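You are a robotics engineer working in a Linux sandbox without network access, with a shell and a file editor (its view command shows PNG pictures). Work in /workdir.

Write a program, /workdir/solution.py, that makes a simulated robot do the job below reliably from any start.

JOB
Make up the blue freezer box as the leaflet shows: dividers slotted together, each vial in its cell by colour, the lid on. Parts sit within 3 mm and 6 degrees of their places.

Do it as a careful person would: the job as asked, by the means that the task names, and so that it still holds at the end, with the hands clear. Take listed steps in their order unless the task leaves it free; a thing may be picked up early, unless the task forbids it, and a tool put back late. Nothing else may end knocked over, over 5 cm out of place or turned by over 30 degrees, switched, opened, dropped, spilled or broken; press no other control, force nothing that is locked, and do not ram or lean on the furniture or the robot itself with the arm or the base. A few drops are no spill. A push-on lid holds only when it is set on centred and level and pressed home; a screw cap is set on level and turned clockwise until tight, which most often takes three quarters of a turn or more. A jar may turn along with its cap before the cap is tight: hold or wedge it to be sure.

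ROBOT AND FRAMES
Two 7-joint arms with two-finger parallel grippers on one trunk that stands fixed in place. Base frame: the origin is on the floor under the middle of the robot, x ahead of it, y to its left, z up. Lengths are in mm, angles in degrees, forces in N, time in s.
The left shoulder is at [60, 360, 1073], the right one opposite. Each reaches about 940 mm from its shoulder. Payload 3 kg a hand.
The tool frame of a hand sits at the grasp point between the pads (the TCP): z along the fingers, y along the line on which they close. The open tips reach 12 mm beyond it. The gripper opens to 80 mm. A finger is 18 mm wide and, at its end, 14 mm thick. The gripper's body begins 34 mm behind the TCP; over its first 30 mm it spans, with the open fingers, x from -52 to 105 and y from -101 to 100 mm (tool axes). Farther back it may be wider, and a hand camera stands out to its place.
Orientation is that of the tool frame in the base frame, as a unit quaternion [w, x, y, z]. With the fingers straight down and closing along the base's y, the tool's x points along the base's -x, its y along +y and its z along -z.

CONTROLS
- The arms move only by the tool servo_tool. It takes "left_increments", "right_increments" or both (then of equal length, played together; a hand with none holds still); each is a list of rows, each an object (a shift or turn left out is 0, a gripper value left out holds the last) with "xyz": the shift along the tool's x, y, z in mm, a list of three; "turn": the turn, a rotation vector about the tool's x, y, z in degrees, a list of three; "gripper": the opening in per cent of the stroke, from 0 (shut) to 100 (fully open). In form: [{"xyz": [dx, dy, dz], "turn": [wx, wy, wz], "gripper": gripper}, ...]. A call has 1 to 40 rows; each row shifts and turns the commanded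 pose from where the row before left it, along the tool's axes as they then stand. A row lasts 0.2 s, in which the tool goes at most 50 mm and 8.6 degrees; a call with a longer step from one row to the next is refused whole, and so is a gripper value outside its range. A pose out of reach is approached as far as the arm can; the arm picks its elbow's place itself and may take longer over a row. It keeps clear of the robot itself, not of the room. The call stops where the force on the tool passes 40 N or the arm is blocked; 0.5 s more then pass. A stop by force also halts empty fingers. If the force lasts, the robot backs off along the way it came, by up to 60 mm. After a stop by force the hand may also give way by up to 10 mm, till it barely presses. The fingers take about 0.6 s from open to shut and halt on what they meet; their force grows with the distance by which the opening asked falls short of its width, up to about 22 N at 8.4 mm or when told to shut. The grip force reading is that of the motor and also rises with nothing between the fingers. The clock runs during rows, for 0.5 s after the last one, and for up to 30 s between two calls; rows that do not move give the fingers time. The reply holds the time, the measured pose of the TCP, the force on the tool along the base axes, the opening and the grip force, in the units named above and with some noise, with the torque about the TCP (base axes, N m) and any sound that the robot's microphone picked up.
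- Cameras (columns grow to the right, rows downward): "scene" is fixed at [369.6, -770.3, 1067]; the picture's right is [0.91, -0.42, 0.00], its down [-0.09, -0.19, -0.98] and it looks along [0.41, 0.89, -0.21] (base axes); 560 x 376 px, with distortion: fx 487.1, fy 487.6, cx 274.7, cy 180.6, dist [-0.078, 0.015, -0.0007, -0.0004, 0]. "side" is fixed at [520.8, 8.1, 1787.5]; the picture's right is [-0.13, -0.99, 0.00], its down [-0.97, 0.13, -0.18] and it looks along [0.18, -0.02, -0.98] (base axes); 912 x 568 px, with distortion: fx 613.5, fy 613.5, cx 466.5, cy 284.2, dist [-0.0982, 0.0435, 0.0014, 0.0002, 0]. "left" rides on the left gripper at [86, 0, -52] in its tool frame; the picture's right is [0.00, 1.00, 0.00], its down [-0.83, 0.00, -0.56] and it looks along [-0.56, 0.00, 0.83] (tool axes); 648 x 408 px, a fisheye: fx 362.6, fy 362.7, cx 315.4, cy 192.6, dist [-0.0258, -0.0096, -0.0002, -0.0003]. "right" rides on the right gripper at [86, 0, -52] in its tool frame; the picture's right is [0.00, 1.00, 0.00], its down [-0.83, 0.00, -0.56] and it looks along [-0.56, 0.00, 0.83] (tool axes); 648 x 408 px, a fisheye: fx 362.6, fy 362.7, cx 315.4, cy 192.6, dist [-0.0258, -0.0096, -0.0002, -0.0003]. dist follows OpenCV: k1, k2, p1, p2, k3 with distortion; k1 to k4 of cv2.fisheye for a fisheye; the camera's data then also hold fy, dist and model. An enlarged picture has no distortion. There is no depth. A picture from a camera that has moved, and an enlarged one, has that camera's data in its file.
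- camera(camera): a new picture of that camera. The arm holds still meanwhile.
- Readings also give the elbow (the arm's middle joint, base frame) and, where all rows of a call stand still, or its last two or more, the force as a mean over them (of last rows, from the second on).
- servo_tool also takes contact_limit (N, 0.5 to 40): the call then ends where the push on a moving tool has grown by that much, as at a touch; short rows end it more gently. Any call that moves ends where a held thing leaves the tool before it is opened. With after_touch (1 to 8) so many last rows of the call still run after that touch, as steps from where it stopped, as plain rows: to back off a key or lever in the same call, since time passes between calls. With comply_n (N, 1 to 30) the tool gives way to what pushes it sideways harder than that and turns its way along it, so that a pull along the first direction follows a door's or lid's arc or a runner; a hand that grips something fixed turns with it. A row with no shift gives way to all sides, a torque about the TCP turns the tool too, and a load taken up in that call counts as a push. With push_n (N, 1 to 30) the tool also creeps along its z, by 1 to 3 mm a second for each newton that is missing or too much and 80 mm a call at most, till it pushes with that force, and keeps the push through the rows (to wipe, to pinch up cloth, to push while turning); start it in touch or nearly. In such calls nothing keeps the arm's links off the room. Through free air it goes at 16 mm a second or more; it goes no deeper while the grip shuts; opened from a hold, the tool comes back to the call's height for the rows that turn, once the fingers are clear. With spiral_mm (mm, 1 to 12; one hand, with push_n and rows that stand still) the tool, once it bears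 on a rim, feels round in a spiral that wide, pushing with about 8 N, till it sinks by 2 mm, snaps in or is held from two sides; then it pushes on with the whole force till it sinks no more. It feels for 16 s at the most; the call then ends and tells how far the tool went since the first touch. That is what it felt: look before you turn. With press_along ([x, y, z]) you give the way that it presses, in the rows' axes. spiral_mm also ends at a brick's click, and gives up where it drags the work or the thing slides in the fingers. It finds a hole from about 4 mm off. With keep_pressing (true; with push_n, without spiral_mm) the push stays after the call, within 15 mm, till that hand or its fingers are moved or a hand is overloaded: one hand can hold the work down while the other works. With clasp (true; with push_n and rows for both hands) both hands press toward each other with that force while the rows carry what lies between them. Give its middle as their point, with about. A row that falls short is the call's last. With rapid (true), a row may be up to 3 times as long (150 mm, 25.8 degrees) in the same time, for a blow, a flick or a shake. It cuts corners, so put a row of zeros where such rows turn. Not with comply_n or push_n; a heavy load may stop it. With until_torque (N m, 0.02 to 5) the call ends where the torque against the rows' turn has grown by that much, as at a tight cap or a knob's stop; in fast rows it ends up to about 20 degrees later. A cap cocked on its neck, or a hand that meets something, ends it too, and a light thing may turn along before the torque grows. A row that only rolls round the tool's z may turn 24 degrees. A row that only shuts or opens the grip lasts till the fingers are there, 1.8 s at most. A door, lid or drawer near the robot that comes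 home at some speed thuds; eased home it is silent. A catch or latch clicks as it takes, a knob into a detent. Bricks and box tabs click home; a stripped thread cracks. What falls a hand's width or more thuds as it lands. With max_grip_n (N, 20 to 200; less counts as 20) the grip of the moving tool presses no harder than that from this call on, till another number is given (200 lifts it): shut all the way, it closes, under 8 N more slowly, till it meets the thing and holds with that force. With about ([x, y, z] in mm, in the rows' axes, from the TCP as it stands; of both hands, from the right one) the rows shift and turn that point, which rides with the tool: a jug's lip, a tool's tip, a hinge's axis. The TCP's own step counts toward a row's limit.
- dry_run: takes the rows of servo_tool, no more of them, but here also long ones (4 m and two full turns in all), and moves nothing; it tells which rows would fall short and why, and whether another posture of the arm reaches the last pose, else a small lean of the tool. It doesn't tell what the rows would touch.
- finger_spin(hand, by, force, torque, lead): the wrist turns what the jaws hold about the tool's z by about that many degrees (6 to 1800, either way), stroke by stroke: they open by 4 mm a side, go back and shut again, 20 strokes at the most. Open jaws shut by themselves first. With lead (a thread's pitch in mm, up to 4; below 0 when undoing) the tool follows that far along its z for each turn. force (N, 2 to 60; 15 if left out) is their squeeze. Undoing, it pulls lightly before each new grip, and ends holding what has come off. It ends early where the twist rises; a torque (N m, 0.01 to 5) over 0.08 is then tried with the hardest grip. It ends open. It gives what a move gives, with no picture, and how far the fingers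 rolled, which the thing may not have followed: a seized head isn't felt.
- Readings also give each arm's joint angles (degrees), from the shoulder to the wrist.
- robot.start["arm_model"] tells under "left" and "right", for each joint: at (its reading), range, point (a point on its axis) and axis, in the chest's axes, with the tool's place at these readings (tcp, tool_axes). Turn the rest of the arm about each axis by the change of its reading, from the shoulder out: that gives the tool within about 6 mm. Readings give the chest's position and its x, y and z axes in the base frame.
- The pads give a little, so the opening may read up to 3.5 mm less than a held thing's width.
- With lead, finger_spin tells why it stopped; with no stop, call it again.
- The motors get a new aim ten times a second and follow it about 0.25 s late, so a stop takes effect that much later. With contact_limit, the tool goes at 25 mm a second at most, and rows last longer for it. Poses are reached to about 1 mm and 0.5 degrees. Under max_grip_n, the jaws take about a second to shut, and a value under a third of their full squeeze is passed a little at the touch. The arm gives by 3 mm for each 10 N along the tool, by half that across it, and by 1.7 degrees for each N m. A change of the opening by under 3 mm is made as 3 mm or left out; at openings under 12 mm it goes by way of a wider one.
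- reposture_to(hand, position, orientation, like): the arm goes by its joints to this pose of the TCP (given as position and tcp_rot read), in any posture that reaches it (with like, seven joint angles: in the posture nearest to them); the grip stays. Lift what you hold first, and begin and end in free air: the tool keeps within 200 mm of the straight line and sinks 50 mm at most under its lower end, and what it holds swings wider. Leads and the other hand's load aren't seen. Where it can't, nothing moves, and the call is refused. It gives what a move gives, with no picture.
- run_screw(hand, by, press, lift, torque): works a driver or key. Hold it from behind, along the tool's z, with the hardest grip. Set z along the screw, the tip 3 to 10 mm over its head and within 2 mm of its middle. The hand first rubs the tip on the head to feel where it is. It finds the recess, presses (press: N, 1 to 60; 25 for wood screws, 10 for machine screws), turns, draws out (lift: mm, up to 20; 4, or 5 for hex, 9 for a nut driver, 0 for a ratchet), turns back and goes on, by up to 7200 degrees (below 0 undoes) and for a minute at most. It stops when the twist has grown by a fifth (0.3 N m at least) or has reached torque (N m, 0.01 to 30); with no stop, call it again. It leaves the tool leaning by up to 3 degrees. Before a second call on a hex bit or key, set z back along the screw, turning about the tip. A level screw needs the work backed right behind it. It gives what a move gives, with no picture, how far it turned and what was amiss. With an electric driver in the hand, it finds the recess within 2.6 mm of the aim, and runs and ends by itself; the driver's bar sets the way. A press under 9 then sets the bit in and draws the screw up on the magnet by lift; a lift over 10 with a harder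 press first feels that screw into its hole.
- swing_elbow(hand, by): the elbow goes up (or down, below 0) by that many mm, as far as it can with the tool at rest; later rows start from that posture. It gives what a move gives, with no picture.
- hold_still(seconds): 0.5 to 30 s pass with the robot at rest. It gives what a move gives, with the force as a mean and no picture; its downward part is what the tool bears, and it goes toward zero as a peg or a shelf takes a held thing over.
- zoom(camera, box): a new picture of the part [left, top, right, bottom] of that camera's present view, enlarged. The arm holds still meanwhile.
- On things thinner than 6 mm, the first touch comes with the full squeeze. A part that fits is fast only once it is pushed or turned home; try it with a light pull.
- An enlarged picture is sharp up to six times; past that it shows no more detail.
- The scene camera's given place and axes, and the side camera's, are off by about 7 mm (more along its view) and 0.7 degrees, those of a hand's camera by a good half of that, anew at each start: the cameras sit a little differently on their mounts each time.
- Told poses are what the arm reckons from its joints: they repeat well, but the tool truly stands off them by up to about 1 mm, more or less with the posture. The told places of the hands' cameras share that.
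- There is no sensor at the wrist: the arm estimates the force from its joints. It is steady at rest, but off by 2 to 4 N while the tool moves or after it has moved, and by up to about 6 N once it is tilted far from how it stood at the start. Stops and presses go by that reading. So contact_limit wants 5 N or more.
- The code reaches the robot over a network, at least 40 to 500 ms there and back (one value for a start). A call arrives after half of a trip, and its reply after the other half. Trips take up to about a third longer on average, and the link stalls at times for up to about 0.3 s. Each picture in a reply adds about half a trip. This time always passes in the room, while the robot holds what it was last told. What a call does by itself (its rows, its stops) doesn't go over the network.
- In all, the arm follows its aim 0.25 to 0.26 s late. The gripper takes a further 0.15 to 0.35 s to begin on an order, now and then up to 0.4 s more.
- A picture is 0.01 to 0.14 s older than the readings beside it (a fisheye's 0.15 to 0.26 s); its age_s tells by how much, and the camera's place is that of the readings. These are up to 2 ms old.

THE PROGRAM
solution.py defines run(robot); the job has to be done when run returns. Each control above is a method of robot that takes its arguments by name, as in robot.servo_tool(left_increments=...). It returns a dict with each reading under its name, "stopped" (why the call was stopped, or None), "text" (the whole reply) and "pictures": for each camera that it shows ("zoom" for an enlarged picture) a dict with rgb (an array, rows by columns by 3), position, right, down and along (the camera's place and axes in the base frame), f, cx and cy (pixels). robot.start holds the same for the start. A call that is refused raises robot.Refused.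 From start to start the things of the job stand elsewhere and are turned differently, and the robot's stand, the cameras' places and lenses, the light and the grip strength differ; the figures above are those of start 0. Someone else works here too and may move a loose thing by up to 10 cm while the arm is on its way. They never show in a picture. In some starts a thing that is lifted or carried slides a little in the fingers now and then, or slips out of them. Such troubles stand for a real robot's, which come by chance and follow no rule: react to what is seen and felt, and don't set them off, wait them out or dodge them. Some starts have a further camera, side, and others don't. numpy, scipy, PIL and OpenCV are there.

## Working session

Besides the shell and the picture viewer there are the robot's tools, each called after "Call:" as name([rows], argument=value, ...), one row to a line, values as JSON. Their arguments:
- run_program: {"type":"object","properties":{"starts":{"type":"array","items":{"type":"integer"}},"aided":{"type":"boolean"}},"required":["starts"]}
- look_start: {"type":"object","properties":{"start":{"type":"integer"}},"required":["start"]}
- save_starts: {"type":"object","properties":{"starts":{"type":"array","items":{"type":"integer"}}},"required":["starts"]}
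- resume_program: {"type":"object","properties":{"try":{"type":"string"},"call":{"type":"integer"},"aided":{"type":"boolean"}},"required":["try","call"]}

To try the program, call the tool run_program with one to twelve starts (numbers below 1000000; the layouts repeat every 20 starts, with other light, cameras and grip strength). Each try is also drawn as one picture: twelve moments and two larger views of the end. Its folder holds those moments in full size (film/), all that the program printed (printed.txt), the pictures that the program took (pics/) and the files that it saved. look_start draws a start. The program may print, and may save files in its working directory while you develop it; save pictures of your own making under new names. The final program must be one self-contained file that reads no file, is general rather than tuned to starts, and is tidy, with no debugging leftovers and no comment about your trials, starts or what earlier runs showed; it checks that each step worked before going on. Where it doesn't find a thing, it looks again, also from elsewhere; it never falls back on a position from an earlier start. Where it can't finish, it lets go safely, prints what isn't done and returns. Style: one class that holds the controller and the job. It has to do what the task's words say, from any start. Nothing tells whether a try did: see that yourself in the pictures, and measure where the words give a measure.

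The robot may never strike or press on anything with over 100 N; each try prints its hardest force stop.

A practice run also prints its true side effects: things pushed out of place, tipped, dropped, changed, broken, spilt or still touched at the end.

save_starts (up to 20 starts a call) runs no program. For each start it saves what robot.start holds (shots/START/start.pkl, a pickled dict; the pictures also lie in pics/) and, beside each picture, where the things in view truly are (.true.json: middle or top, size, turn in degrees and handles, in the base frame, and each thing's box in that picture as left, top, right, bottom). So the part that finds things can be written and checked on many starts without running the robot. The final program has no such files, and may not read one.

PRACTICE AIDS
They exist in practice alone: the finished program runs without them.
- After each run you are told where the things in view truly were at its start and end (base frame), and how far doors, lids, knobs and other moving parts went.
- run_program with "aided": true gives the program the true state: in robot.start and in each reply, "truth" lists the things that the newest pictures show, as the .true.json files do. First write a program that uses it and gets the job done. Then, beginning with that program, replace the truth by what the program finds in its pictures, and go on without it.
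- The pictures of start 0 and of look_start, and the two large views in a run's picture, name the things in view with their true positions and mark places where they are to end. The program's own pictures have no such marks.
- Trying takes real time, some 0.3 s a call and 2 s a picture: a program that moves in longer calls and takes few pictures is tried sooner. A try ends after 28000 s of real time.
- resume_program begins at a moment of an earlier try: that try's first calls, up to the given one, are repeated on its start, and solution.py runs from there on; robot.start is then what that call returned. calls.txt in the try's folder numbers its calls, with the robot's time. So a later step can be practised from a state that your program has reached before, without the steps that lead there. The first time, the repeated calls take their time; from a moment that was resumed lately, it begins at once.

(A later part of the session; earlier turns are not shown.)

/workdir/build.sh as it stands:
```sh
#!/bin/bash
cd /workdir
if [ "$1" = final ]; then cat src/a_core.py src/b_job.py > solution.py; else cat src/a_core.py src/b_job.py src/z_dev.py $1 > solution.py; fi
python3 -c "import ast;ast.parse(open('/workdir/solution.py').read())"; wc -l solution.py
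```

```bash
cd /workdir && sed -n 1,520p src/b_job.py
```

```text
# ---------------------------------------------------------------- the job

SEATS = (
    [thing("long divider", frame((0, y, 0))) for y in (PITCH / 2, -PITCH / 2)]
    + [thing("short divider", frame((x, 0, 0), (0, 0, 90)))
       for x in PITCH * np.array([0.5, -0.5, 1.5, -1.5])]
    + [thing("vial", frame((PITCH * x, PITCH * y, 0)), PATTERN[x, y])
       for x, y in sorted(PATTERN, key=lambda cell: -cell[1])]
    + [thing("lid", frame((0, 0, BOX_SHOULDER)), "blue")])

# For each kind of part: the tool's height over the bench while it is carried, and how well it must
# show in a picture. Then heights over its seat: where it is first lined up, where it enters
# something narrow, from where it may be planned to slide home by itself, and from where it does so.
HANDLING = {kind: SimpleNamespace(**dict(zip(
    ("carry", "shows", "hover", "entries", "drop", "guided"), row))) for kind, *row in (
        ("long divider", 140, 0.5, 54, (30,), 18, 17),
        ("short divider", 140, 0.5, 64, (40, 30), 18, 17),
        ("vial", 170, 0.4, 82, (40,), 6, 14),
        ("lid", 180, 0.35, 66, (14,), 0, 0))}
TRAVEL_HEIGHT = 190.0
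FULL_STRETCH = 714.0
MARGIN = 1.5
TIGHT_MARGIN = -1.0
STEPS_PER_SEAT = 16
JIGGLES = ((0, 0, 1.5), (0, 0, -1.5), (0, 2, 0), (0, -2, 0), (2, 0, 0), (-2, 0, 0))

# Where the hands may meet, in front of the box and over the bench, and how a part may be turned there.
MEETING_PLACES = ((100, 160), (100, 220), (160, 200), (240, 250))
STANCES = np.array([frame(turn=turn) for turn in Rotation.random(800, 0).as_rotvec(degrees=True)])


class FreezerBoxJob:
    def __init__(self, robot):
        self.robot = robot
        self.readings = robot.start
        chest = np.eye(4)
        chest[:3, :3] = np.array(robot.start["chest axes"]).T
        chest[:3, 3] = robot.start["chest position"]
        self.arms = {hand: make_arm(robot.start["arm_model"][hand], chest) for hand in HANDS}
        self.lenses = {hand: make_view(robot.start["pictures"][hand]) for hand in HANDS}
        self.mounts = {hand: np.eye(4) for hand in HANDS}
        self.offsets = {hand: np.zeros(3) for hand in HANDS}
        self.aims = {hand: self.tool(hand) for hand in HANDS}
        self.loads = {}
        self.at_rest = True
        self.berth = 35.0
        self.margin = MARGIN
        self.bench = min(self.tool(hand)[2, 3] for hand in HANDS) - 315
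        self.box = None
        self.things = []
        self.doubts = []
        self.misses = []

    # ------------------------------------------------------------ what is known

    def tool(self, hand):
        w, x, y, z = self.readings[f"{hand}_tcp_rot"]
        return frame(self.readings[f"{hand}_position"] + self.offsets[hand],
                     Rotation.from_quat([x, y, z, w]).as_rotvec(degrees=True))

    def joints(self, hand):
        return np.array(self.readings[f"{hand}_joint angles"], float)

    def opening(self, hand):
        return float(self.readings[f"{hand}_grip_width"])

    def shoulder(self, hand):
        return moved(self.arms[hand].chest, self.arms[hand].points[0])

    def heading_to(self, hand, point):
        way = point - self.shoulder(hand)
        return math.degrees(math.atan2(way[1], way[0]))

    def obstacles(self, *apart):
        """The things that stand about, without what the hands carry."""
        return without(self.things, *apart, *(load.part for load in self.loads.values()))

    def of_kind(self, *kinds):
        return [item for item in self.things if item.kind in kinds]

    def sits(self, part, seat):
        off = inv(self.box.pose @ seat.pose) @ part.pose
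        return (name_of(part) == name_of(seat) and lean_of(off) < 5.5
                and norm(moved(off, part.shape.middle) - part.shape.middle) < 3
                and (part.kind == "vial" or abs(off[1, 0]) < 0.07))

    def seated(self):
        return [part for part in self.obstacles() if any(self.sits(part, seat) for seat in SEATS)]

    def loose(self, seat):
        return [part for part in self.obstacles(*self.seated()) if name_of(part) == name_of(seat)]

    def is_filled(self, seat):
        return any(self.sits(part, seat) for part in self.obstacles() if part.kind == seat.kind)

    def open_seats(self):
        return [seat for seat in SEATS if not self.is_filled(seat)]

    def is_missing(self, kind):
        return len(self.of_kind(kind)) < sum(seat.kind == kind for seat in SEATS)

    def forget(self, part):
        self.things = without(self.things, part)
        self.doubt(middle_of(part))

    def doubt(self, point):
        """Notes a place on the bench that has to be looked at before the work goes on."""
        if all(norm((point - place)[:2]) > 40 for place in self.doubts):
            self.doubts.append(np.r_[point[:2], self.bench + 25])

    def shift_box(self, pose):
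        for part in self.seated():
            part.pose = level(pose) @ inv(self.box.pose) @ part.pose
        self.box.pose = level(pose)

    # ------------------------------------------------------------ motion

    def command(self, control, **arguments):
        """Makes one call that gives readings, and tells why it stopped, if it did."""
        self.readings = getattr(self.robot, control)(**arguments)
        self.at_rest = control == "hold_still"
        stopped = self.readings["stopped"]
        if stopped and self.loads:
            self.readings = self.robot.hold_still(seconds=0.7)
        elif "meet the other arm" in self.readings["text"]:
            self.berth = min(self.berth + 15, 95)
        for hand, load in list(self.loads.items()):
            load.part.pose = self.tool(hand) @ inv(load.grasp)
            if self.opening(hand) < load.least:
                del self.loads[hand]
                self.aims[hand] = self.tool(hand)
                if not self.loads:
                    self.forget(load.part)
                    raise RuntimeError(f"the {name_of(load.part)} slipped from the fingers")
        return stopped

    def miss(self, hand, goal):
        return norm(self.tool(hand)[:3, 3] - goal[:3, 3])

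    def follow(self, hand, path, **limits):
        """Takes the tool through the poses, one in each row, and tells why it stopped short."""
        for first in range(0, len(path), 40):
            poses = [self.aims[hand]] + path[first:first + 40]
            rows = [{"xyz": step[:3, 3].tolist(), "turn": turn_of(step).tolist()}
                    for step in (inv(a) @ b for a, b in zip(poses, poses[1:]))]
            stopped = self.command("servo_tool", **{f"{hand}_increments": rows}, **limits)
            if stopped or self.miss(hand, poses[-1]) > 4:
                self.aims[hand] = self.tool(hand)
                return stopped
            self.aims[hand] = poses[-1]
        return None

    def servo(self, hand, goal, step, **limits):
        """Moves the tool straight toward the goal, in rows of that many mm."""
        way = inv(self.aims[hand]) @ goal
        count = 1 + int(max(norm(way[:3, 3]) / step, norm(turn_of(way)) / 6))
        return self.follow(hand, [self.aims[hand] @ share_of(way, (row + 1) / count)
                                  for row in range(count)], **limits)

    def move(self, hand, goal, step=20.0):
        """Moves the tool straight to the goal through free air."""
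        for _ in range(2):
            if norm(goal - self.aims[hand]) > 0.01 and self.servo(hand, goal, step):
                raise RuntimeError(f"the {hand} hand was stopped on its way")
        if self.miss(hand, goal) > 4:
            raise RuntimeError(f"the {hand} hand fell short")

    def glide(self, hand, goal, joints):
        """Takes the hand gently along the way that evenly turning joints give."""
        arm, start = self.arms[hand], self.joints(hand)
        error = inv(forward(arm, start)[0]) @ self.aims[hand]

        def path(count):
            return [forward(arm, start + share * (joints - start))[0] @ share_of(error, 1 - share)
                    for share in np.linspace(0, 1, count + 1)]

        rough = path(10)
        pace = max(max(norm(step[:3, 3]) / 20, norm(turn_of(step)) / 6)
                   for step in (inv(a) @ b for a, b in zip(rough, rough[1:])))
        if self.follow(hand, path(1 + int(10 * pace))[1:-1] + [goal]):
            raise RuntimeError(f"the {hand} hand was stopped on its way")
        self.move(hand, goal)

    def take_posture(self, hand, goal, joints):
        if hand in self.loads:
            return self.glide(hand, goal, joints)
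        x, y, z, w = Rotation.from_matrix(goal[:3, :3]).as_quat().tolist()
        try:
            stopped = self.command("reposture_to", hand=hand, orientation=[w, x, y, z],
                                   position=(goal[:3, 3] - self.offsets[hand]).tolist(),
                                   like=joints.tolist())
        except self.robot.Refused:
            return self.glide(hand, goal, joints)
        self.aims[hand] = self.tool(hand) if stopped else goal
        if stopped:
            raise RuntimeError(f"the {hand} hand was stopped on its way")

    def set_fingers(self, hand, opening):
        row = {"gripper": float(np.clip(100 * opening / STROKE, 0, 100))}
        self.command("servo_tool", **{f"{hand}_increments": [row, {}]})

    def clear_fingers(self, hand):
        """Opens an empty hand wide, out of its camera's way."""
        if self.opening(hand) < STROKE - 5:
            self.rise(hand)
            self.set_fingers(hand, STROKE)

    def lift(self, hand, height, step):
        """Takes the tool straight up to that height."""
        self.move(hand, raised(self.aims[hand], height - self.aims[hand][2, 3]), step)

    def overhead(self, hand, pose):
        load = self.loads.get(hand)
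        height = HANDLING[load.part.kind].carry if load else TRAVEL_HEIGHT
        return raised(pose, max(0.0, self.bench + height - pose[2, 3]))

    def rise(self, hand):
        above = self.overhead(hand, self.aims[hand])
        if self.miss(hand, above) > 20:
            self.move(hand, above, step=20 if hand in self.loads else 35)

    def rest_pose(self, hand):
        """Where the hand is out of the way. With a load it stays low and well over the bench."""
        x, y, _ = self.shoulder(hand)
        if hand in self.loads:
            here = self.aims[hand]
            for turn, ahead in itertools.product((0, 40, -40), (-30, -100)):
                place = self.box.pose[:3, 3] + (ahead, math.copysign(390, y), 0)
                pose = self.overhead(hand, frame(place, (0, 0, turn)) @ frame(-here[:3, 3]) @ here)
                if self.free_posture(hand, pose) is not None:
                    return pose
        return frame((x + 370, 1.15 * y, self.bench + 330)) @ FINGERS_DOWN

    def balls(self, hand, joints):
        centres, radii = arm_balls(self.arms[hand], joints)
        if hand in self.loads:
            load = self.loads[hand]
            part = forward(self.arms[hand], joints)[0] @ inv(load.grasp)
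            centres = np.vstack([centres, moved(part, load.part.shape.corners)])
            radii = np.r_[radii, np.full(8, 5.0)]
        return centres, radii

    def way_through(self, hand, route):
        """The arm's way through these poses, with evenly turning joints; or None.

        It tells the least room to the things, and whether it crowds the other arm.
        """
        postures = [inverse(self.arms[hand], pose) for pose in route]
        if any(joints is None for joints in postures):
            return None
        swept = [self.balls(hand, joints)
                 for start, end in zip([self.joints(hand)] + postures, postures)
                 for joints in np.linspace(start, end, 4 + int(np.abs(end - start).max() / 6))]
        other = self.balls(OTHER[hand], self.joints(OTHER[hand]))
        gaps = [gap_between(balls, other) for balls in swept]
        return SimpleNamespace(
            legs=list(zip(route, postures)), crowds=min(gaps) < min(25, gaps[0] - 2),
            room=min(clearance(centres, self.obstacles(), self.bench, radii, enough=20)
                     for centres, radii in swept[1:]))

    def swing(self, hand, goal, make_way=True):
        """Takes the hand by its joints to a pose in free air, round what is in the way."""
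        here, stays = self.aims[hand], OTHER[hand] in self.loads or not make_way
        routes = ([goal], [raised(here, 50), raised(goal, 50), goal],
                  [raised(here, 110), raised(goal, 110), goal], [self.rest_pose(hand), goal])
        ways = []
        for way in filter(None, (self.way_through(hand, route) for route in routes)):
            ways += [way] if way.room >= 5 else []
            if way.room >= 20 and not (stays and way.crowds):
                break
        if not ways:
            raise RuntimeError(f"the {hand} hand has no free way")
        way = min(ways, key=lambda way: (stays and way.crowds, -way.room))
        if way.crowds and make_way:
            self.park(OTHER[hand], make_way=False)
        for pose, joints in way.legs:
            self.take_posture(hand, pose, joints)

    def travel(self, hand, goal):
        """Goes up, over and down to the goal."""
        self.rise(hand)
        self.swing(hand, self.overhead(hand, goal))
        self.move(hand, goal)

    def make_room(self, hand, tools):
        """Parks the other arm if it is in the way of these poses."""
        other = self.balls(OTHER[hand], self.joints(OTHER[hand]))
        postures = [inverse(self.arms[hand], tool) for tool in tools]
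        if any(joints is not None and gap_between(self.balls(hand, joints), other) < 20
               for joints in postures):
            self.park(OTHER[hand])

    def park(self, hand, make_way=True):
        if norm(self.aims[hand] - self.rest_pose(hand)) > 5:
            self.rise(hand)
            self.swing(hand, self.rest_pose(hand), make_way)

    # ------------------------------------------------------------ looking

    def look(self, hand, centre=None, radius=None):
        """A picture from the hand's camera: all of it, or enlarged round a point."""
        if not self.at_rest:
            self.command("hold_still", seconds=0.5)
        camera = self.tool(hand) @ CAMERA
        if radius is None:
            picture = self.robot.camera(camera=hand)["pictures"][hand]
        else:
            lens = self.lenses[hand]
            lens.pose = camera @ self.mounts[hand]
            half = max(40.0, lens.focal[0] * math.atan(radius / norm(centre - camera[:3, 3])))
            half = np.minimum(half, lens.size / 2 - 1)
            middle = project(lens, centre).clip(half, lens.size - 1 - half)
            window = np.r_[middle - half, middle + half].astype(int).tolist()
            picture = self.robot.zoom(camera=hand, box=window)["pictures"]["zoom"]
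        view = make_view(picture)
        view.camera, view.told = camera, frame(self.offsets[hand]) @ view.told
        view.pose = remounted(view, self.mounts[hand])
        view.hands = [(self.tool(side), hand_solids(self.opening(side))) for side in HANDS]
        return view

    def look_at_part(self, hand, part):
        return self.look(hand, middle_of(part), 30 + norm(part.shape.corners[0]))

    def free_posture(self, hand, tool):
        """Joint angles for a pose in free air, or None."""
        if stretch(self.arms[hand], tool) > FULL_STRETCH - 8:
            return None
        joints = inverse(self.arms[hand], tool)
        if joints is not None:
            centres, radii = arm_balls(self.arms[hand], joints)
            if clearance(centres, self.obstacles(), self.bench, radii, enough=30) >= 25:
                return joints
        return None

    def vantages(self, hand, target, distance, slants, turn, count, rolls=(0,)):
        """Poses from which the hand sees the target from sides as different as may be."""
        headings = self.heading_to(hand, target) + np.linspace(-turn, turn, 9)
        options = [tool for tool in (aiming(target, distance, *angles)
                                     for angles in itertools.product(headings, slants, rolls))
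                   if tool[2, 3] > self.bench + TRAVEL_HEIGHT - 20
                   and self.free_posture(hand, tool) is not None]
        chosen = options[:1]
        while len(chosen) < min(count, len(options)):
            chosen.append(max(options, key=lambda tool: min(
                norm((tool - other)[:3, :3] * [[1], [1], [2]]) for other in chosen)))
        return sorted(chosen, key=lambda tool: inverse(self.arms[hand], tool)[6])

    def look_round(self, target, distance=330, radius=None):
        """Pictures of a place from several sides, by the nearer free hand."""
        hand = min(HANDS, key=lambda side: (side in self.loads, norm(target - self.shoulder(side))))
        self.clear_fingers(hand)
        views = []
        for tool in self.vantages(hand, target, distance, (15, 28, 42), 70, 4):
            self.travel(hand, tool)
            views.append(self.look(hand, target, radius))
        return views

    def overview(self, target, slant):
        """A wide picture of a place from each hand."""
        for hand, side in zip(HANDS, (1, -1)):
            self.clear_fingers(hand)
            self.travel(hand, aiming(target + (0, 90 * side, 0), 540, -20 * side, slant))
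        return [self.look(hand) for hand in HANDS]

    # ------------------------------------------------------------ finding things

    def best_fit(self, views, kind, guesses, spread, least, colour=None):
        """The best fit from these guesses, or None if none shows well enough."""
        others = [item for item in self.things if item.kind != kind or kind in PARTS]
        items = [thing(kind, pose, colour) for pose in guesses]
        return max((item for item in items if fit(views, item, others, spread) > least),
                   key=lambda item: item.share, default=None)

    def shows(self, views, part, spread):
        """Fits a part to the views anew, and tells whether it is there."""
        if part.kind == "vial":
            spread = np.r_[spread[:5], 0.01]
        return (fit(views, part, self.things, spread) > HANDLING[part.kind].shows
                and (part.colour is None or tinted(views, part, without(self.things, part))))

    def covered(self, views, item):
        point, others = middle_of(item)[None], without(self.things, item)
        return sum(inside(view, project(view, point))[0] and not hidden(view, point, others)[0]
                   and norm(point - view.pose[:3, 3]) < 450 for view in views) >= 2

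    def is_printed(self, point):
        """Whether a point lies on the leaflet or behind it."""
        places = [moved(inv(leaflet.pose), point) for leaflet in self.of_kind("leaflet")]
        return any(abs(x) < 230 and z < (14 if point[2] > self.bench + 25 else 3)
                   for x, _, z in places)

    def find_box(self, views):
        guesses = [frame(spot.point - (0, 0, 20), (0, 0, long_way(spot) % 180 - 180))
                   for spot in distinct(spots(views, "blue", (5000, 18000), 16))
                   if abs(spot.point[2] - self.bench) < 200 and not self.is_printed(spot.point)]
        return self.best_fit(views, "box", guesses, (20, 20, 20, 0.5, 0.5, 12), 0.3)

    def sight_box(self, hand):
        """Views of the box from all round, each with the box's pose as it shows there."""
        sightings, centre = [], middle_of(self.box)
        for tool in self.vantages(hand, centre, 270, (8, 30, 52), 100, 6, (-25, 25)):
            self.travel(hand, tool)
            view, seen = self.look(hand, centre, 92), thing("box", self.box.pose)
            fit([view], seen, [], (22, 22, 16, 1.5, 1.5, 5))
            if fit([view], seen, [], (3, 3, 3, 1.5, 1.5, 1)) > 0.65:
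                sightings.append((view, seen.pose))
        if len(sightings) < 3:
            raise RuntimeError(f"the {hand} camera does not show the box well")
        return sightings

    def calibrate(self):
        """Finds how the cameras truly sit on the hands, from pictures of the box."""
        self.box.pose, self.mounts, offsets = calibration(
            {hand: self.sight_box(hand) for hand in HANDS}, self.box.pose)
        self.bench = self.box.pose[2, 3] - BOX_FLOOR
        for hand in HANDS:
            self.offsets[hand] += offsets[hand]
            self.aims[hand] = frame(offsets[hand]) @ self.aims[hand]

    def find_leaflet(self, views):
        standing = frame((*self.box.pose[:2, 3] + (225, 0), self.bench + 134), (0, 0, -90))
        guesses = face_guesses(views, (210, 148.5), whiteness, standing @ frame(turn=(61, 0, 0)),
                               (130, 300, 0, 50, 0, 0), 6)
        return self.best_fit(views, "leaflet", guesses, (15, 8, 15, 3, 3, 2), 0.5)

    def find_board(self, views, kind, place):
        start = frame((*place[:2], self.bench + BOARD_TOP), (0, 0, -90))
        guesses = face_guesses(views, SHAPES[kind].solids[0, 1, :2], warmth, start,
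                               (160, 170, 0, 70, 0, 0), 3)
        return self.best_fit(views, kind, [raised(pose, -BOARD_TOP) for pose in guesses],
                             (12, 12, 0.3, 0.1, 0.1, 6), 0.45)

    def find_layout(self):
        """Finds the box and the leaflet, looking from elsewhere while one is missing."""
        ahead = (self.shoulder("left") + self.shoulder("right"))[:2] / 2 + (640, 30)
        for shift in np.array([(0, 0), (100, 0), (0, 150), (0, -180), (-100, 0)]):
            self.box = self.find_box(self.overview(np.r_[ahead + shift, self.bench], 38))
            if self.box:
                self.things, self.bench = [self.box], self.box.pose[2, 3] - BOX_FLOOR
                views = self.overview(self.box.pose[:3, 3] + np.r_[(130, 0) - shift / 3, 40], 45)
                leaflet = self.find_leaflet(views)
                if leaflet:
                    self.things.append(leaflet)
                    return views
        raise LookupError("the box and the leaflet are not both to be seen")

    def survey_board(self, kind, side):
        """Finds a board on that side of the box, and takes stock of the parts there."""
        for x, y in ((-30, 235), (-30, 400), (-140, 235), (60, 235)):
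            place = self.box.pose[:3, 3] + (x, side * y, 10)
            views = self.look_round(place)
            board = self.find_board(views, kind, place)
            if board:
                self.things.append(board)
                return self.take_stock(views, place)
        raise LookupError(f"the {kind} is not to be seen")

    def survey(self):
        """Finds the things, calibrates both cameras on the box and takes stock of the parts."""
        views = self.find_layout()
        self.calibrate()
        for hand, view in zip(HANDS, views):
            view.pose = remounted(view, self.mounts[hand])
        fit(views, self.of_kind("leaflet")[0], self.things, (10, 8, 10, 3, 3, 2))
        self.survey_board("divider board", 1)
        self.survey_board("vial board", -1)

    def has_room(self, part, slack=2):
        """Whether a part would be over the bench and outside of the known things."""
        points = moved(part.pose, surface_points(part.shape.solids * (1, 0, 1), 8))
        return points[:, 2].min() > self.bench - 2 - slack and all(
            (distances(points, other) < 4).mean() < 0.4 if other.kind in PARTS
            else (distances(points, other) < -slack).mean() < 0.2 for other in self.things)

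    def holders(self, kind):
        """The poses of this kind of divider in those holders that are vacant."""
        return [pose for board in self.of_kind("divider board") for name, x, y in HOLDERS
                if name == kind
                and self.has_room(thing(kind, pose := board.pose @ frame((x, y, BOARD_TOP))))]

    def find_held_dividers(self, views):
        """Finds the dividers that stand in the board's holders."""
        new = [thing(kind, pose) for kind in DIVIDERS for pose in self.holders(kind)]
        new = [item for item in new if self.covered(views, item)]
        self.things += new
        for divider in new:
            share = fit(views, divider, self.things, (3, 2.5, 0.5, 3, 0.5, 1.5))
            if share < (0.45 if gleam(views, divider) > 1.5 else 0.65):
                self.things = without(self.things, divider)

    def find_stray_divider(self, views, kind, place):
        """Finds a divider that has left its holder, however it stands, leans or lies."""
        half = SHAPES[kind].solids[0, 1, 0], DIVIDER_HEIGHT / 2
        faces = [face for roll, sway in ((0, 70), (90, 20)) for face in face_guesses(
            views, half, brightness, frame((*place[:2], self.bench + 30), (roll, 0, 0)),
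            (130, 130, 30, 90, 35, sway), 8)]
        guesses = [face @ frame(turn=(flip, 0, 0)) @ frame((0, 0, -half[1]))
                   for face in faces for flip in (90, -90)]
        homes = self.holders(kind) + [self.box.pose @ s.pose for s in SEATS if s.kind == kind]
        guesses += [pose @ frame((x, 0, z)) for x in (-10, 0, 10) for z in (2, 12)
                    for pose in homes if norm((pose[:3, 3] - place)[:2]) < 130]
        best, least = None, 0.74
        for item in (thing(kind, pose) for pose in guesses):
            if self.has_room(item, slack=4.5) and self.covered(views, item):
                fit(views, item, self.things, (5, 4, 5, 10, 5, 5))
                seen = sum(len(visible_edges(view, item, self.things)) for view in views)
                misses = (distances(np.reshape(self.misses, (-1, 4, 4))[:, :3, 3], item) < 20).sum()
                rank = item.share + 0.03 * seen / len(item.shape.edges) - 0.03 * misses
                if rank > least and self.has_room(item):
                    best, least = item, rank
        self.things += [best] if best else []

    def fit_vial(self, views, cap):
        """The vial that a cap belongs to, whether it stands, leans or lies; or None."""
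        middle = middle_of(cap)
        leaning = [frame(middle, (0, 0, heading)) @ frame(turn=(0, lean, 0))
                   @ frame(-cap.shape.middle)
                   for lean in (90, 60, 30) for heading in range(0, 360, 30)]
```

```bash
cd /workdir && sed -n 520,1040p src/b_job.py
```

```text
                   for lean in (90, 60, 30) for heading in range(0, 360, 30)]
        guesses = [pose for pose in [cap.pose] + leaning if pose[2, 3] > self.bench - 10]
        standing = guesses[:1] if middle[2] - self.bench > 45 else []
        return (self.best_fit(views, "vial", standing, (3, 3, 3, 4, 4, 0.01), 0.55, cap.colour)
                or self.best_fit(views, "vial", guesses, (3, 3, 3, 18, 18, 0.01),
                                 HANDLING["vial"].shows, cap.colour))

    def find_vials(self, views):
        caps = [thing("vial", frame(spot.point - SHAPES["vial"].middle), colour)
                for colour in sorted(set(PATTERN.values()))
                for spot in distinct(spots(views, colour, (90, 520), 4))
                if 0 < spot.point[2] - self.bench < 115 and not self.is_printed(spot.point)
                and all(norm(spot.point - middle_of(vial)) > 12 for vial in self.of_kind("vial"))]
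        caps = [cap for cap in caps if self.covered(views, cap)]
        known, found = self.things, []
        for cap in sorted(caps, key=lambda item: -item.pose[2, 3]):
            caps = without(caps, cap)
            self.things = known + found + caps
            found += filter(None, [self.fit_vial(views, cap)])
        self.things = known
        for vial in sorted(found, key=lambda item: -item.share):
            if all(distances(middle_of(vial)[None], other) > 0 for other in self.of_kind("vial")):
                self.things.append(vial)

    def find_lid(self, views):
        guesses = [frame(spot.point - SHAPES["lid"].middle, (0, 0, long_way(spot)))
                   for spot in distinct(spots(views, "blue", (330, 1200), 5))
                   if 45 < spot.point[2] - self.bench < 150 and not self.is_printed(spot.point)]
        lid = self.best_fit(views, "lid", guesses, (6, 4, 4, 1, 1, 10), 0.4, "blue")
        self.things += [lid] if lid and self.covered(views, lid) else []

    def follow_box(self, views, elsewhere=()):
        """Finds the box anew, with its contents: where it was, or at a pose elsewhere."""
        seen = self.best_fit(views, "box", [self.box.pose, *elsewhere],
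                             (4, 4, 0.3, 0.05, 0.05, 2.5), 0.4)
        if seen:
            self.shift_box(seen.pose)

    def take_stock(self, views, place):
        """Brings what is known of the things up to date with these views of a place."""
        if self.covered(views, self.box):
            self.follow_box(views, [
                raised(box.pose, rise) for box in filter(None, [self.find_box(views)])
                if abs(rise := (self.box.pose - box.pose)[2, 3]) < 8])
        for board in self.of_kind("divider board", "vial board"):
            if self.covered(views, board):
                found = (self.best_fit(views, board.kind, [board.pose], (6, 6, 0.3, 0.1, 0.1, 3), 0.45)
                         or self.find_board(views, board.kind, board.pose[:3, 3]))
                board.pose = (found or board).pose
        for part in self.obstacles(*self.seated()):
            if (part.kind in PARTS and self.covered(views, part)
                    and not self.shows(views, part, (4, 4, 2, 2, 2, 3))):
                self.things = without(self.things, part)
        if any(map(self.is_missing, DIVIDERS)):
            self.find_held_dividers(views)
        for kind in filter(self.is_missing, DIVIDERS):
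            self.find_stray_divider(views, kind, place)
        self.find_vials(views)
        if self.is_missing("lid"):
            self.find_lid(views)

    def inspect(self, place):
        self.take_stock(self.look_round(place), place)

    def search(self, seat):
        """Looks round for a part: first where it belongs, then all over the bench."""
        places = [middle_of(item) for item in self.of_kind(
            "divider board" if seat.kind in DIVIDERS else "vial board", "box")]
        places += [np.r_[self.box.pose[:2, 3] + (x, y), self.bench + 25]
                   for x in (-130, 60) for y in (0, -220, 220, -440, 440)]
        for place in places:
            self.inspect(place)
            if self.loose(seat) or self.is_filled(seat):
                return
        raise LookupError(f"no {name_of(seat)} is to be seen")

    def look_at_box(self, height):
        """A close picture from each hand, shifted so that both show the box in the same place."""
        centre = moved(self.box.pose, (0, 0, height))
        views = [self.look(hand, centre, 88) for hand in HANDS]
        self.follow_box(views)
        sightings = [self.best_fit([view], "box", [self.box.pose], (1.2, 1.2, 1.2, 0.12, 0.12, 0.25),
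                                   0.35) for view in views]
        if not any(seen and seen.share > 0.6 for seen in sightings):
            self.doubt(centre)
            raise RuntimeError("the box is not where it was")
        for view, seen in zip(views, sightings):
            if seen:
                view.pose = self.box.pose @ inv(seen.pose) @ view.pose
        return views

    # ------------------------------------------------------------ planning

    def lifted(self, tool):
        return raised(tool, max(0.0, self.bench + TRAVEL_HEIGHT - tool[2, 3]))

    def strain(self, hand, tool):
        """A cost for stretching the arm, tilting the hand and turning its camera away."""
        reach = max(stretch(self.arms[hand], pose) for pose in (tool, self.lifted(tool)))
        turn = yaw_of(tool @ spin(90)) - 90 - self.heading_to(hand, tool[:3, 3])
        return (np.inf if reach > FULL_STRETCH else 0.1 * max(0.0, reach - 680)
                + (lean_of(tool @ FINGERS_DOWN) / 40) ** 2 + abs((turn + 180) % 360 - 180) / 200)

    def can_work_at(self, hand, part, tool, width):
        """Whether the hand and the arm get down to this pose from above."""
        if any(self.gap_over(part, raised(tool, lift), width, 0)[1] < self.margin - 0.5
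               for lift in (12, 30, 60, 120)):
            return False
        postures = [inverse(self.arms[hand], pose) for pose in (tool, self.lifted(tool))]
        if any(joints is None for joints in postures) or abs(postures[0] - postures[1])[6] > 90:
            return False
        return all(clearance(links_of(arm_balls(self.arms[hand], joints))[0], self.obstacles(part),
                             self.bench, LINK_RADIUS) > 5 for joints in postures)

    def gap_over(self, part, tool, width, drop):
        """How far over this pose the hand has to stay, the drop at most, and its room there.

        Fingers that open against something on both sides would wedge and lift it.
        """
        points, obstacles = hand_points(width, width + PLAY), self.obstacles(part)
        for gap in np.arange(0, drop + 1, 1.5):
            room = clearance(moved(raised(tool, gap), points), obstacles, self.bench, enough=6)
            if room >= 1.8 * MARGIN or room < gap - drop:
                break
        return gap, room

    def best_pose(self, hand, part, places, grasp, width, drop=0, limit=np.inf):
        """The cheapest pose of the tool that holds the part at one of these places.

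        With it comes the gap by which the hand has to stay above it, the drop at most.
        """
        best = None
        tools = [place @ twin @ grasp for place in places for twin in twins_of(part.kind)]
        for strain, tool in sorted(((self.strain(hand, tool), tool) for tool in tools),
                                   key=lambda pair: pair[0]):
            if strain >= limit:
                break
            gap, room = self.gap_over(part, tool, width, drop)
            cost = (strain + 0.1 * gap + 0.4 * (6 - room) + 3 * max(0.0, MARGIN - room)
                    + 4 * sum(is_near(tool, miss) for miss in self.misses))
            if (room >= self.margin and cost < limit
                    and self.can_work_at(hand, part, raised(tool, gap), width)):
                best, limit = SimpleNamespace(tool=tool, gap=gap, cost=cost), cost
        return best

    def plan_pick(self, hand, part, start, grasp, limit=np.inf):
        if part.kind == "vial":
            start = along(start[:3, 2], start[:3, 3])
        entry = grasp.pose @ grasp.askew @ frame((0, 0, -3 * grasp.pinch))
        pick = self.best_pose(hand, part, [start], entry, grasp.width, 0, limit - grasp.cost)
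        return pick and SimpleNamespace(
            part=part, hand=hand, grasp=grasp, tool=pick.tool, start=pick.tool @ inv(entry),
            cost=grasp.cost + pick.cost, direct=False)

    def plan_move(self, part, start, goals, drop, limit=np.inf):
        """The cheapest hand and grasp that take the part from the start to one of the goals."""
        best = None
        for grasp, hand in itertools.product(GRASPS[part.kind], HANDS):
            plan = self.plan_pick(hand, part, start, grasp, limit)
            put = plan and self.best_pose(hand, part, goals, grasp.pose, grasp.width, drop,
                                          limit - plan.cost)
            if put:
                best, limit = plan, plan.cost + put.cost
                best.cost, best.put = limit, put
        return best

    def free_places(self, part, stance):
        """Places on the bench in front of the box where the part, turned so, has room."""
        points = moved(stance, surface_points(part.shape.solids, 8))
        foot = np.r_[points.mean(0)[:2], points[:, 2].min()]
        shifts = [self.box.pose[:3, 3] + (x, y, -BOX_FLOOR) - foot
                  for x in (-112, -140) for y in (0, -50, 50, -100, 100, -150, 150)]
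        return [frame(shift) @ stance for shift in shifts
                if clearance(points + shift, self.obstacles(part), -np.inf) >= 12]

    def stopovers(self, part, goal):
        """Free places from which the part can be taken to the goal."""
        stances = {"lid": [spin(90)], "vial": [np.eye(4)] + [
            spin(heading) @ frame(turn=(0, 90, 0)) for heading in (180, 135, 225, 90, 270)]}
        found = []
        for stance in stances.get(part.kind, []):
            found += itertools.islice(
                (place for place in self.free_places(part, stance)
                 if self.plan_move(part, place, [goal], HANDLING[part.kind].drop)), 2)
        return found

    def plan_meeting(self, giver, part, held, width, goal):
        """How the other hand can take a held divider over: its grasp and both tools' poses.

        A hand that can't set it in takes it low, so that it can hand the upper edge back.
        """
        taker, options = OTHER[giver], []
        for grasp in GRASPS[part.kind]:
            if not grasp.pinch and not turn_of(grasp.askew).any():
                put = self.best_pose(taker, part, [goal], grasp.pose, grasp.width,
                                     HANDLING[part.kind].drop)
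                cost = grasp.cost + put.cost if put else 40 + grasp.pose[2, 3] / 10
                points = hand_points(grasp.width + PLAY)
                for pose in (twin @ grasp.pose for twin in twins_of(part.kind)):
                    way = [inv(held) @ pose @ frame((0, 0, -back)) for back in (0, 25, 60)]
                    room = min(outside(moved(step, points), hand_solids(width + PLAY)).min()
                               for step in way)
                    if room > 7:
                        options.append((cost, pose, grasp))
        options = sorted(options, key=lambda option: option[0])[:8]
        middle = (self.shoulder("left")[1] + self.shoulder("right")[1]) / 2
        for (back, height), (_, pose, grasp) in itertools.product(MEETING_PLACES, options):
            centre = frame((self.box.pose[0, 3] - back, middle, self.bench + height))
            holds = {giver: held, taker: pose}
            ease = np.min([STANCES[:, :3, :3] @ holds[hand][:3, 2] @ (0.3, -side, -1)
                           for hand, side in zip(HANDS, (1, -1))], 0)
            for stance in STANCES[np.argsort(-ease)[:12]]:
                tools = {hand: centre @ stance @ holds[hand] for hand in HANDS}
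                if self.can_meet(tools, taker):
                    return SimpleNamespace(tools=tools, pose=pose, grasp=grasp)
        return None

    def can_meet(self, tools, taker):
        postures = {hand: self.free_posture(hand, tools[hand]) for hand in HANDS}
        waiting = self.free_posture(taker, tools[taker] @ frame((0, 0, -150)))
        if waiting is None or any(joints is None for joints in postures.values()):
            return False
        balls = [arm_balls(self.arms[hand], postures[hand]) for hand in HANDS]
        return abs(waiting - postures[taker]).max() < 60 and all(
            gap_between(links_of(one), other) > 15 for one, other in zip(balls, balls[::-1]))

    def plan_fetch(self, parts, goal):
        """How to pick one of the parts: for its seat, else for a stopover or the other hand."""
        best = None
        for part in parts:
            best = self.plan_move(part, part.pose, [goal], HANDLING[part.kind].drop,
                                  best.cost if best else np.inf) or best
        if best:
            best.direct = True
        for part in parts:
            if best is None and part.kind not in DIVIDERS:
                best = self.plan_move(part, part.pose, self.stopovers(part, goal), 0)
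            elif best is None:
                picks = filter(None, (self.plan_pick(hand, part, part.pose, grasp) for grasp, hand
                                      in itertools.product(GRASPS[part.kind], HANDS)))
                best = next((plan for plan in sorted(picks, key=lambda plan: plan.cost)[:12]
                             if self.plan_meeting(plan.hand, part, plan.grasp.pose,
                                                  plan.grasp.width, goal)), None)
        return best

    # ------------------------------------------------------------ handling parts

    def grip(self, hand, part, pose, grasp, back):
        """Brings the open fingers round the part from that direction, and shuts them on it."""
        tool = part.pose @ pose @ grasp.askew
        self.move(hand, frame(20 * back) @ tool)
        self.servo(hand, frame(-3 * grasp.pinch * back) @ tool, step=2.5,
                   contact_limit=6 if grasp.pinch else 10)
        if (self.tool(hand) - tool)[:3, 3] @ back < 3:
            asked, give = (grasp.width - 5, 2.5) if grasp.pinch else (0, 4.5)
            self.set_fingers(hand, asked)
            if max(1, grasp.width - give) < self.opening(hand) < grasp.width + 2.5:
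                self.loads[hand] = SimpleNamespace(
                    part=part, grasp=inv(part.pose) @ self.tool(hand) if grasp.pinch else pose,
                    width=grasp.width, least=(asked + self.opening(hand)) / 2)
                return True
            self.set_fingers(hand, grasp.width + PLAY)
        self.move(hand, frame(50 * back) @ self.aims[hand], step=10)
        return False

    def pick(self, plan):
        """Looks at the part once more from just above it, grips it and lifts it."""
        hand, part, grasp = plan.hand, plan.part, plan.grasp
        part.pose = plan.start
        above = raised(plan.tool, max(45.0, self.bench + 120 - plan.tool[2, 3]))
        self.make_room(hand, [plan.tool, above])
        self.rise(hand)
        self.set_fingers(hand, grasp.width + PLAY)
        self.travel(hand, above)
        up, closing = np.abs(part.pose[2, :3]), plan.tool[:3, 1]
        back = (0, 0, 1) - closing[2] * closing
        back /= norm(back)
        if not self.shows([self.look_at_part(hand, part)], part, np.r_[3 - 2.5 * up, 1 + 2 * up]):
            self.forget(part)
            raise RuntimeError(f"the {name_of(part)} is not where it was")
        if not self.grip(hand, part, grasp.pose, grasp, back):
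            self.misses.append(plan.tool)
            self.forget(part)
            raise RuntimeError(f"the fingers did not get hold of the {name_of(part)}")
        self.move(hand, frame(30 * back) @ self.aims[hand], step=6)

    def release(self, hand):
        self.set_fingers(hand, self.loads.pop(hand).width + PLAY + 0.5)

    def measure_load(self, hand, views, slack):
        """Finds how the part hangs in the fingers: the pads leave it free only in their plane."""
        load = self.loads[hand]
        across = np.abs(load.grasp[:3, 1])
        sway = 0.05 if load.width == DIVIDER_THICKNESS else 1.5
        for free in (slack, 25):
            load.part.pose = self.tool(hand) @ inv(load.grasp)
            spread = np.r_[free - (free - 2.5) * across, sway + free * across]
            if load.part.kind == "vial":
                spread[5] = 0.01
            if fit(views, load.part, self.things, spread) > HANDLING[load.part.kind].shows:
                load.grasp = inv(load.part.pose) @ self.tool(hand)
                return
        raise RuntimeError(f"the {name_of(load.part)} does not show in the fingers")

    def hand_over(self, giver, meeting):
        """Passes the divider to the other hand, which takes it by another edge."""
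        taker, load = OTHER[giver], self.loads[giver]
        self.park(taker)
        self.set_fingers(taker, meeting.grasp.width + PLAY)
        self.travel(giver, meeting.tools[giver])
        self.swing(taker, meeting.tools[taker] @ frame((0, 0, -150)), make_way=False)
        for away, slack in ((90, 8), (55, 4)):
            self.move(taker, load.part.pose @ meeting.pose @ frame((0, 0, -away)))
            self.measure_load(giver, [self.look_at_part(hand, load.part) for hand in HANDS], slack)
        taken = self.grip(taker, load.part, meeting.pose, meeting.grasp, -self.aims[taker][:3, 2])
        if taken and giver in self.loads:
            self.release(giver)
        free = giver if taken else taker
        self.move(free, self.aims[free] @ frame((0, 0, -30)), step=8)
        self.move(free, self.aims[free] @ frame((0, 0, -70)))
        self.park(free, make_way=False)

    def set_down(self, hand, places=()):
        """Puts the held part down at one of these places, else on the bench as it hangs."""
        load = self.loads[hand]
        anywhere = [place for turn in (0, 45, 90, -45)
                    for place in self.free_places(load.part, spin(turn) @ load.part.pose)]
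        put = (self.best_pose(hand, load.part, places, load.grasp, load.width, 4.5)
               or self.best_pose(hand, load.part, anywhere, load.grasp, load.width, 30))
        if put is None:
            raise RuntimeError(f"there is no place to put the {name_of(load.part)} down")
        self.make_room(hand, [put.tool])
        self.travel(hand, raised(put.tool, 45))
        self.servo(hand, raised(put.tool, put.gap - 1), step=3, contact_limit=7)
        self.release(hand)
        load.part.pose = put.tool @ inv(load.grasp)
        self.move(hand, raised(self.aims[hand], 40), step=8)

    def watch_from(self, hand, tools):
        """Brings the free hand to where it sees the box, clear of the other one at these poses.

        It looks across the fingers of the first of them, and stays where it is if that will do.
        """
        side, worker = 1 if hand == "right" else -1, OTHER[hand]
        target, closing = moved(self.box.pose, (0, 0, 50)), tools[0][:3, 1]
        postures = [inverse(self.arms[worker], pose)
                    for tool in tools for pose in (tool, self.lifted(tool))]
        busy = [self.balls(worker, joints) for joints in postures if joints is not None]
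        options = [aiming(target, distance, side * heading, slant) for distance in (330, 390, 460)
                   for slant in (63, 52) for heading in (50, 35, 65, 20, 80, 5, -10, 95)]
        for tool in sorted(options, key=lambda tool: (norm(np.cross(tool[:3, 1], closing)) < 0.5,
                                                      self.miss(hand, tool) > 12)):
            joints = self.free_posture(hand, tool)
            if joints is not None and all(gap_between(self.balls(hand, joints), other) > self.berth
                                          for other in busy):
                if self.miss(hand, tool) > 12:
                    self.clear_fingers(hand)
                    self.travel(hand, tool)
                return True
        return False

    def jiggle(self, hand):
        """Bears lightly on a part that sticks, twists and shifts it, and tells whether it sinks."""
        start, centre = self.tool(hand), level(self.loads[hand].part.pose)
        for x, y, twist in JIGGLES:
            goal = centre @ frame((x, y, -2.5), (0, 0, twist)) @ inv(centre) @ start
            if self.follow(hand, [goal, goal]):
                break
            if (start - self.tool(hand))[2, 3] > 1.6:
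                return True
        return False

    def lower(self, hand, tool, gap, limit):
        """Lowers the tool to its pose, taking out what the arm strays to the side at each entry.

        It ends the gap above that pose, or at a touch, and tells whether the part is well in.
        """
        handling, bias = HANDLING[self.loads[hand].part.kind], np.zeros(3)
        heights = [entry + over for entry in handling.entries for over in (6, 3.5, 1)]

        def is_in():
            return (self.tool(hand) - tool)[2, 3] < max(gap + 2.5, handling.guided)

        for height in heights + [gap + 4, gap]:
            goal = frame(bias) @ raised(tool, height)
            if self.servo(hand, goal, step=2.5, contact_limit=limit):
                if (is_in() or not self.jiggle(hand)
                        or self.servo(hand, goal, step=2.5, contact_limit=limit)):
                    break
            bias[:2] += 0.6 * (tool - self.tool(hand))[:2, 3]
        return is_in()

    def line_up(self, hand, seat, height, slack):
        """Holds the part that high over its seat, as both cameras see it."""
        load = self.loads[hand]
        for _ in range(3):
            tool = raised(self.box.pose @ seat, height) @ load.grasp
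            if self.miss(hand, tool) > 10:
                if self.servo(hand, tool, step=5, contact_limit=12):
                    self.rise(hand)
                    self.doubt(middle_of(self.box))
                    raise RuntimeError(f"something is in the way of the {name_of(load.part)}")
            self.move(hand, tool)
            self.measure_load(hand, self.look_at_box(35 + height / 2), slack)
            off = inv(raised(self.box.pose @ seat, height)) @ load.part.pose
            if norm(off[:3, 3]) < 3 and norm(turn_of(off)) < 2.5:
                break

    def placing(self, hand, goal):
        load = self.loads[hand]
        return self.best_pose(hand, load.part, [goal], load.grasp, load.width,
                              HANDLING[load.part.kind].drop)

    def set_in(self, hand, put):
        """Lines the part up over its seat by sight, lowers it in, lets go and looks at it."""
        load = self.loads[hand]
        part, handling = load.part, HANDLING[load.part.kind]
        seat = inv(self.box.pose) @ put.tool @ inv(load.grasp)
        above = raised(put.tool, handling.hover)
        self.make_room(hand, [put.tool])
        self.travel(hand, above)
        if not self.watch_from(OTHER[hand], [put.tool]):
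            raise RuntimeError(f"the {OTHER[hand]} hand finds no place to watch from")
        if self.miss(hand, above) > 10:
            self.swing(hand, self.overhead(hand, above), make_way=False)
        self.line_up(hand, seat, handling.hover, 8)
        for limit, aside in ((10, 0), (13, 0.7), (13, -0.7), (16, 0)):
            self.line_up(hand, seat, handling.entries[0] + 9, 6)
            tool = self.box.pose @ seat @ frame((0, aside, 0)) @ load.grasp
            gap, room = self.gap_over(part, tool, load.width, handling.drop)
            if room < -1:
                raise RuntimeError(f"the {name_of(part)} has slid too far in the fingers")
            if self.lower(hand, tool, gap, limit):
                break
            self.lift(hand, tool[2, 3] + handling.entries[0] + 9, step=6)
        else:
            self.doubt(middle_of(self.box))
            raise RuntimeError(f"the {name_of(part)} sticks above its seat")
        if part.kind == "lid":
            self.command("servo_tool", **{f"{hand}_increments": [{}] * 12}, push_n=25,
                         press_along=(-self.tool(hand)[2, :3]).tolist())
            self.aims[hand] = self.tool(hand)
        self.release(hand)
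        part.pose = self.box.pose @ seat
        self.lift(hand, tool[2, 3] + handling.hover, step=12)
        if not self.shows(self.look_at_box(45), part, (2, 2, 8, 3, 4, 2)):
            self.forget(part)

    # ------------------------------------------------------------ the whole job

    def fetch(self, parts, goal):
        """Picks one of the parts, by preference one that has fallen on the box."""
        fallen = [part for part in parts if distances(middle_of(part)[None], self.box) < 35]
        for margin, choice in itertools.product((MARGIN, TIGHT_MARGIN), (fallen, parts)):
            self.margin = margin
            plan = self.plan_fetch(choice, goal)
            self.margin = MARGIN
            if plan:
                if plan.direct:
                    self.watch_from(OTHER[plan.hand], [plan.put.tool, plan.tool])
                return self.pick(plan)
        raise LookupError(f"no way to bring a {name_of(parts[0])} to its seat")

    def advance(self, seat):
        """Takes the next step toward filling the seat."""
        goal = self.box.pose @ seat.pose
        if self.doubts:
            return self.inspect(self.doubts.pop())
        for hand, load in self.loads.items():
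            put = self.placing(hand, goal)
            if put:
                return self.set_in(hand, put)
            meeting = (load.part.kind in DIVIDERS
                       and self.plan_meeting(hand, load.part, load.grasp, load.width, goal))
            if meeting:
                return self.hand_over(hand, meeting)
            return self.set_down(hand, self.stopovers(load.part, goal))
        if not self.loose(seat):
            return self.search(seat)
        return self.fetch(self.loose(seat), goal)

    def attempt(self, step, *arguments):
        """Takes a step, and tells whether it went without trouble."""
        try:
            step(*arguments)
        except (RuntimeError, self.robot.Refused) as trouble:
            print(f"Trying again: {trouble}.")
            return False
        return True

    def assemble(self):
        if not any(self.attempt(self.survey) for _ in range(3)):
            raise LookupError("the bench could not be surveyed")
        steps = collections.Counter()
        while seats := self.open_seats():
            steps[id(seats[0])] += 1
            if steps[id(seats[0])] > STEPS_PER_SEAT:
                raise LookupError(f"the {name_of(seats[0])} would not go in")
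            self.attempt(self.advance, seats[0])

    def withdraw(self, hand):
        """Puts down what the hand still holds, and takes it clear of the work."""
        if hand in self.loads:
            self.set_down(hand)
        self.park(hand)

    def run(self):
        try:
            self.assemble()
        except LookupError as trouble:
            print(f"Giving up: {trouble}.")
        for hand in sorted(HANDS, key=lambda side: side not in self.loads):
            if not any(self.attempt(self.withdraw, hand) for _ in range(3)):
                print(f"The {hand} hand could not be taken clear.")
        left = [name_of(seat) for seat in self.open_seats()]
        print(f"Not in place: {', '.join(left)}." if left else "The freezer box is made up.")


def run(robot):
    FreezerBoxJob(robot).run()
```

```bash
cd /workdir && ./build.sh final && cp solution.py dev/baseline_final.py && cat src/z_dev.py | head -100 && cat dev/inject.py
```

```text
1894 solution.py


# ================================================================ development harness
import pickle as _pickle, time as _time, traceback as _tb, sys as _sys
np.set_printoptions(precision=2, suppress=True, linewidth=200)
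_fit = fit
_LOG = SimpleNamespace(dump=None, truth=[], calls=0, hook=None, t0=_time.time())


def fit(views, item, things, spread):
    before = item.pose
    q = _fit(views, item, things, spread)
    d = inv(before) @ item.pose
    caller = _sys._getframe(1)
    while caller.f_code.co_name in ("shows", "best_fit", "<listcomp>", "<genexpr>"):
        caller = caller.f_back
    print(f"   [{_LOG.calls}] fit {caller.f_code.co_name} {item.colour or ''} {item.kind} n={len(views)} q={q:.2f}",
          "at", item.pose[:3, 3], f"yaw {yaw_of(item.pose):.1f} lean {lean_of(item.pose):.1f}",
          "d", moved(d, item.shape.middle) - item.shape.middle, turn_of(d))
    if _LOG.hook:
        _LOG.hook(views, item, things, q, caller.f_code.co_name)
    return q


class _Recorder:
    def __init__(self, robot):
        self._robot, self.start, self.Refused = robot, robot.start, robot.Refused
        self._file = None if type(robot).__name__ == "Replay" else open("record.pkl", "wb")
        self._save("start", {}, robot.start)

    def _save(self, name, arguments, reply):
        if self._file:
            slim = dict(reply)
            slim["pictures"] = {k: {**p, "rgb": cv2.imencode(".png", p["rgb"], [16, 1])[1] if name == "start" else None}
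                                for k, p in reply.get("pictures", {}).items()}
            _pickle.dump((name, arguments, slim), self._file)
            self._file.flush()

    def __getattr__(self, name):
        def call(**arguments):
            try:
                reply = getattr(self._robot, name)(**arguments)
            except self.Refused as error:
                print(f"   [{_LOG.calls}] REFUSED {name}: {error}")
                self._save("refused", arguments, {"text": str(error)})
                raise
            _LOG.calls += 1
            if name in ("camera", "zoom") and reply.get("truth"):
                _LOG.truth = (_LOG.truth + [reply["truth"]])[-4:]
            self._save(name, arguments, reply)
            if name not in ("camera", "zoom", "hold_still"):
                hand = arguments.get("hand") or ("left" if "left_increments" in arguments else "right")
                extra = {k: v for k, v in arguments.items() if k in ("contact_limit", "push_n", "max_grip_n")}
                sound = [reply["heard"]] if reply.get("heard") else []
                print(f"   [{_LOG.calls}] t={reply.get('time')} {name[:5]} {hand}", reply[hand + "_position"], "w", reply[hand + "_grip_width"],
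                      "F", reply[hand + "_wrist_force"], extra or "", reply["stopped"] or "", *sound)
            return reply
        return call


def run(robot):
    import contextlib
    job = FreezerBoxJob(_Recorder(robot))
    _LOG.job = job
    stock = job.take_stock

    def take_stock(views, place):
        if len(job.of_kind("lid", "vial")) and (_LOG.dump or type(robot).__name__ != "Replay"):
            slim = [SimpleNamespace(**{**vars(v), "tones": None, "rgb": cv2.imencode(".png", v.rgb)[1]}) for v in views]
            truth = list({(t["name"], tuple(t["centre"])): t for ts in _LOG.truth for t in ts}.values())
            _pickle.dump(dict(views=slim, truth=truth, bench=job.bench, where=place, things=[(t.kind, t.pose, t.colour) for t in job.things]),
                         open(f"{_LOG.dump or '.'}/stock{_LOG.calls}.pkl", "wb"))
        stock(views, place)
        seen = {(t["name"], tuple(t["centre"])): t for ts in _LOG.truth for t in ts}
        for (name, centre), t in seen.items():
            kind = next((k for k in PARTS if k in name and "board" not in name), None)
            if kind:
                height = {"vial": 31, "lid": 33}.get(kind, 20)
                off = min([norm(moved(p.pose, (0, 0, height)) - centre) for p in job.of_kind(kind)] + [999])
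                if off > 3.5 and norm(np.array(centre)[:2] - place[:2]) < 200:
                    print(f"   [{_LOG.calls}] UNKNOWN {name} at {centre} tilt {t.get('tilt')} off {off:.0f}")

    job.take_stock = take_stock
    live = type(robot).__name__ != "Replay"
    with (open("log.txt", "w", buffering=1) if live else contextlib.nullcontext(_sys.stdout)) as out:
        with contextlib.redirect_stdout(out):
            try:
                _main(job)
            except Exception:
                _tb.print_exc(file=_sys.stdout)
            if live:
                _pickle.dump(dict(things=[(t.kind, t.pose, t.colour) for t in job.things], bench=job.bench), open("end.pkl", "wb"))
            print("real", round(_time.time() - _LOG.t0), "cpu", round(_time.process_time()), "sim", job.readings.get("time"))
    if live:
        lines = [l.strip() for l in open("log.txt") if not l.startswith("   [") and not l.startswith(" ")]
        print("\n".join(lines)[-400:])


def _main(job):
    job.run()


_INJECT = {"kinds": ("long divider", "short divider", "vial", "lid"), "chance": {"long divider": 0.4, "short divider": 0.4, "vial": 0.15, "lid": 0.7}}


def _main(job):
    inner = job.robot
    seed = int(job.robot.start["pictures"]["scene"]["rgb"].sum()) % 100000
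    rng = np.random.default_rng(seed)
    state = SimpleNamespace(load=None, left=None, done=set())

    class Slipping:
        start, Refused = inner.start, inner.Refused

        def __getattr__(self, name):
            def call(**arguments):
                if name == "servo_tool" and len(job.loads) == 1 and "contact_limit" not in arguments and "push_n" not in arguments:
                    (hand, load), = job.loads.items()
                    rows = arguments.get(hand + "_increments")
                    if state.load is not load:
                        state.load, state.left = load, None
                        key = id(job.open_seats()[0])
                        if key not in state.done and rng.random() < _INJECT["chance"][load.part.kind]:
                            state.left = int(rng.integers(7, 22))
                        state.done.add(key)
                    if rows and "xyz" in rows[0] and state.left is not None:
                        if state.left < len(rows):
                            k, state.left = state.left, None
                            rows = [dict(r) for r in rows[:k + 3]]
                            rows[k]["gripper"] = min(100, (load.width + 6) / 0.8)
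                            inner.servo_tool(**{hand + "_increments": rows})
                            reply = dict(inner.servo_tool(**{hand + "_increments": [{"gripper": 0}, {}]}))
                            reply["stopped"] = "injected slip"
                            print("INJECT", load.part.kind)
                            return reply
                        state.left -= len(rows)
                return getattr(inner, name)(**arguments)
            return call

    job.robot = Slipping()
    job.run()
```

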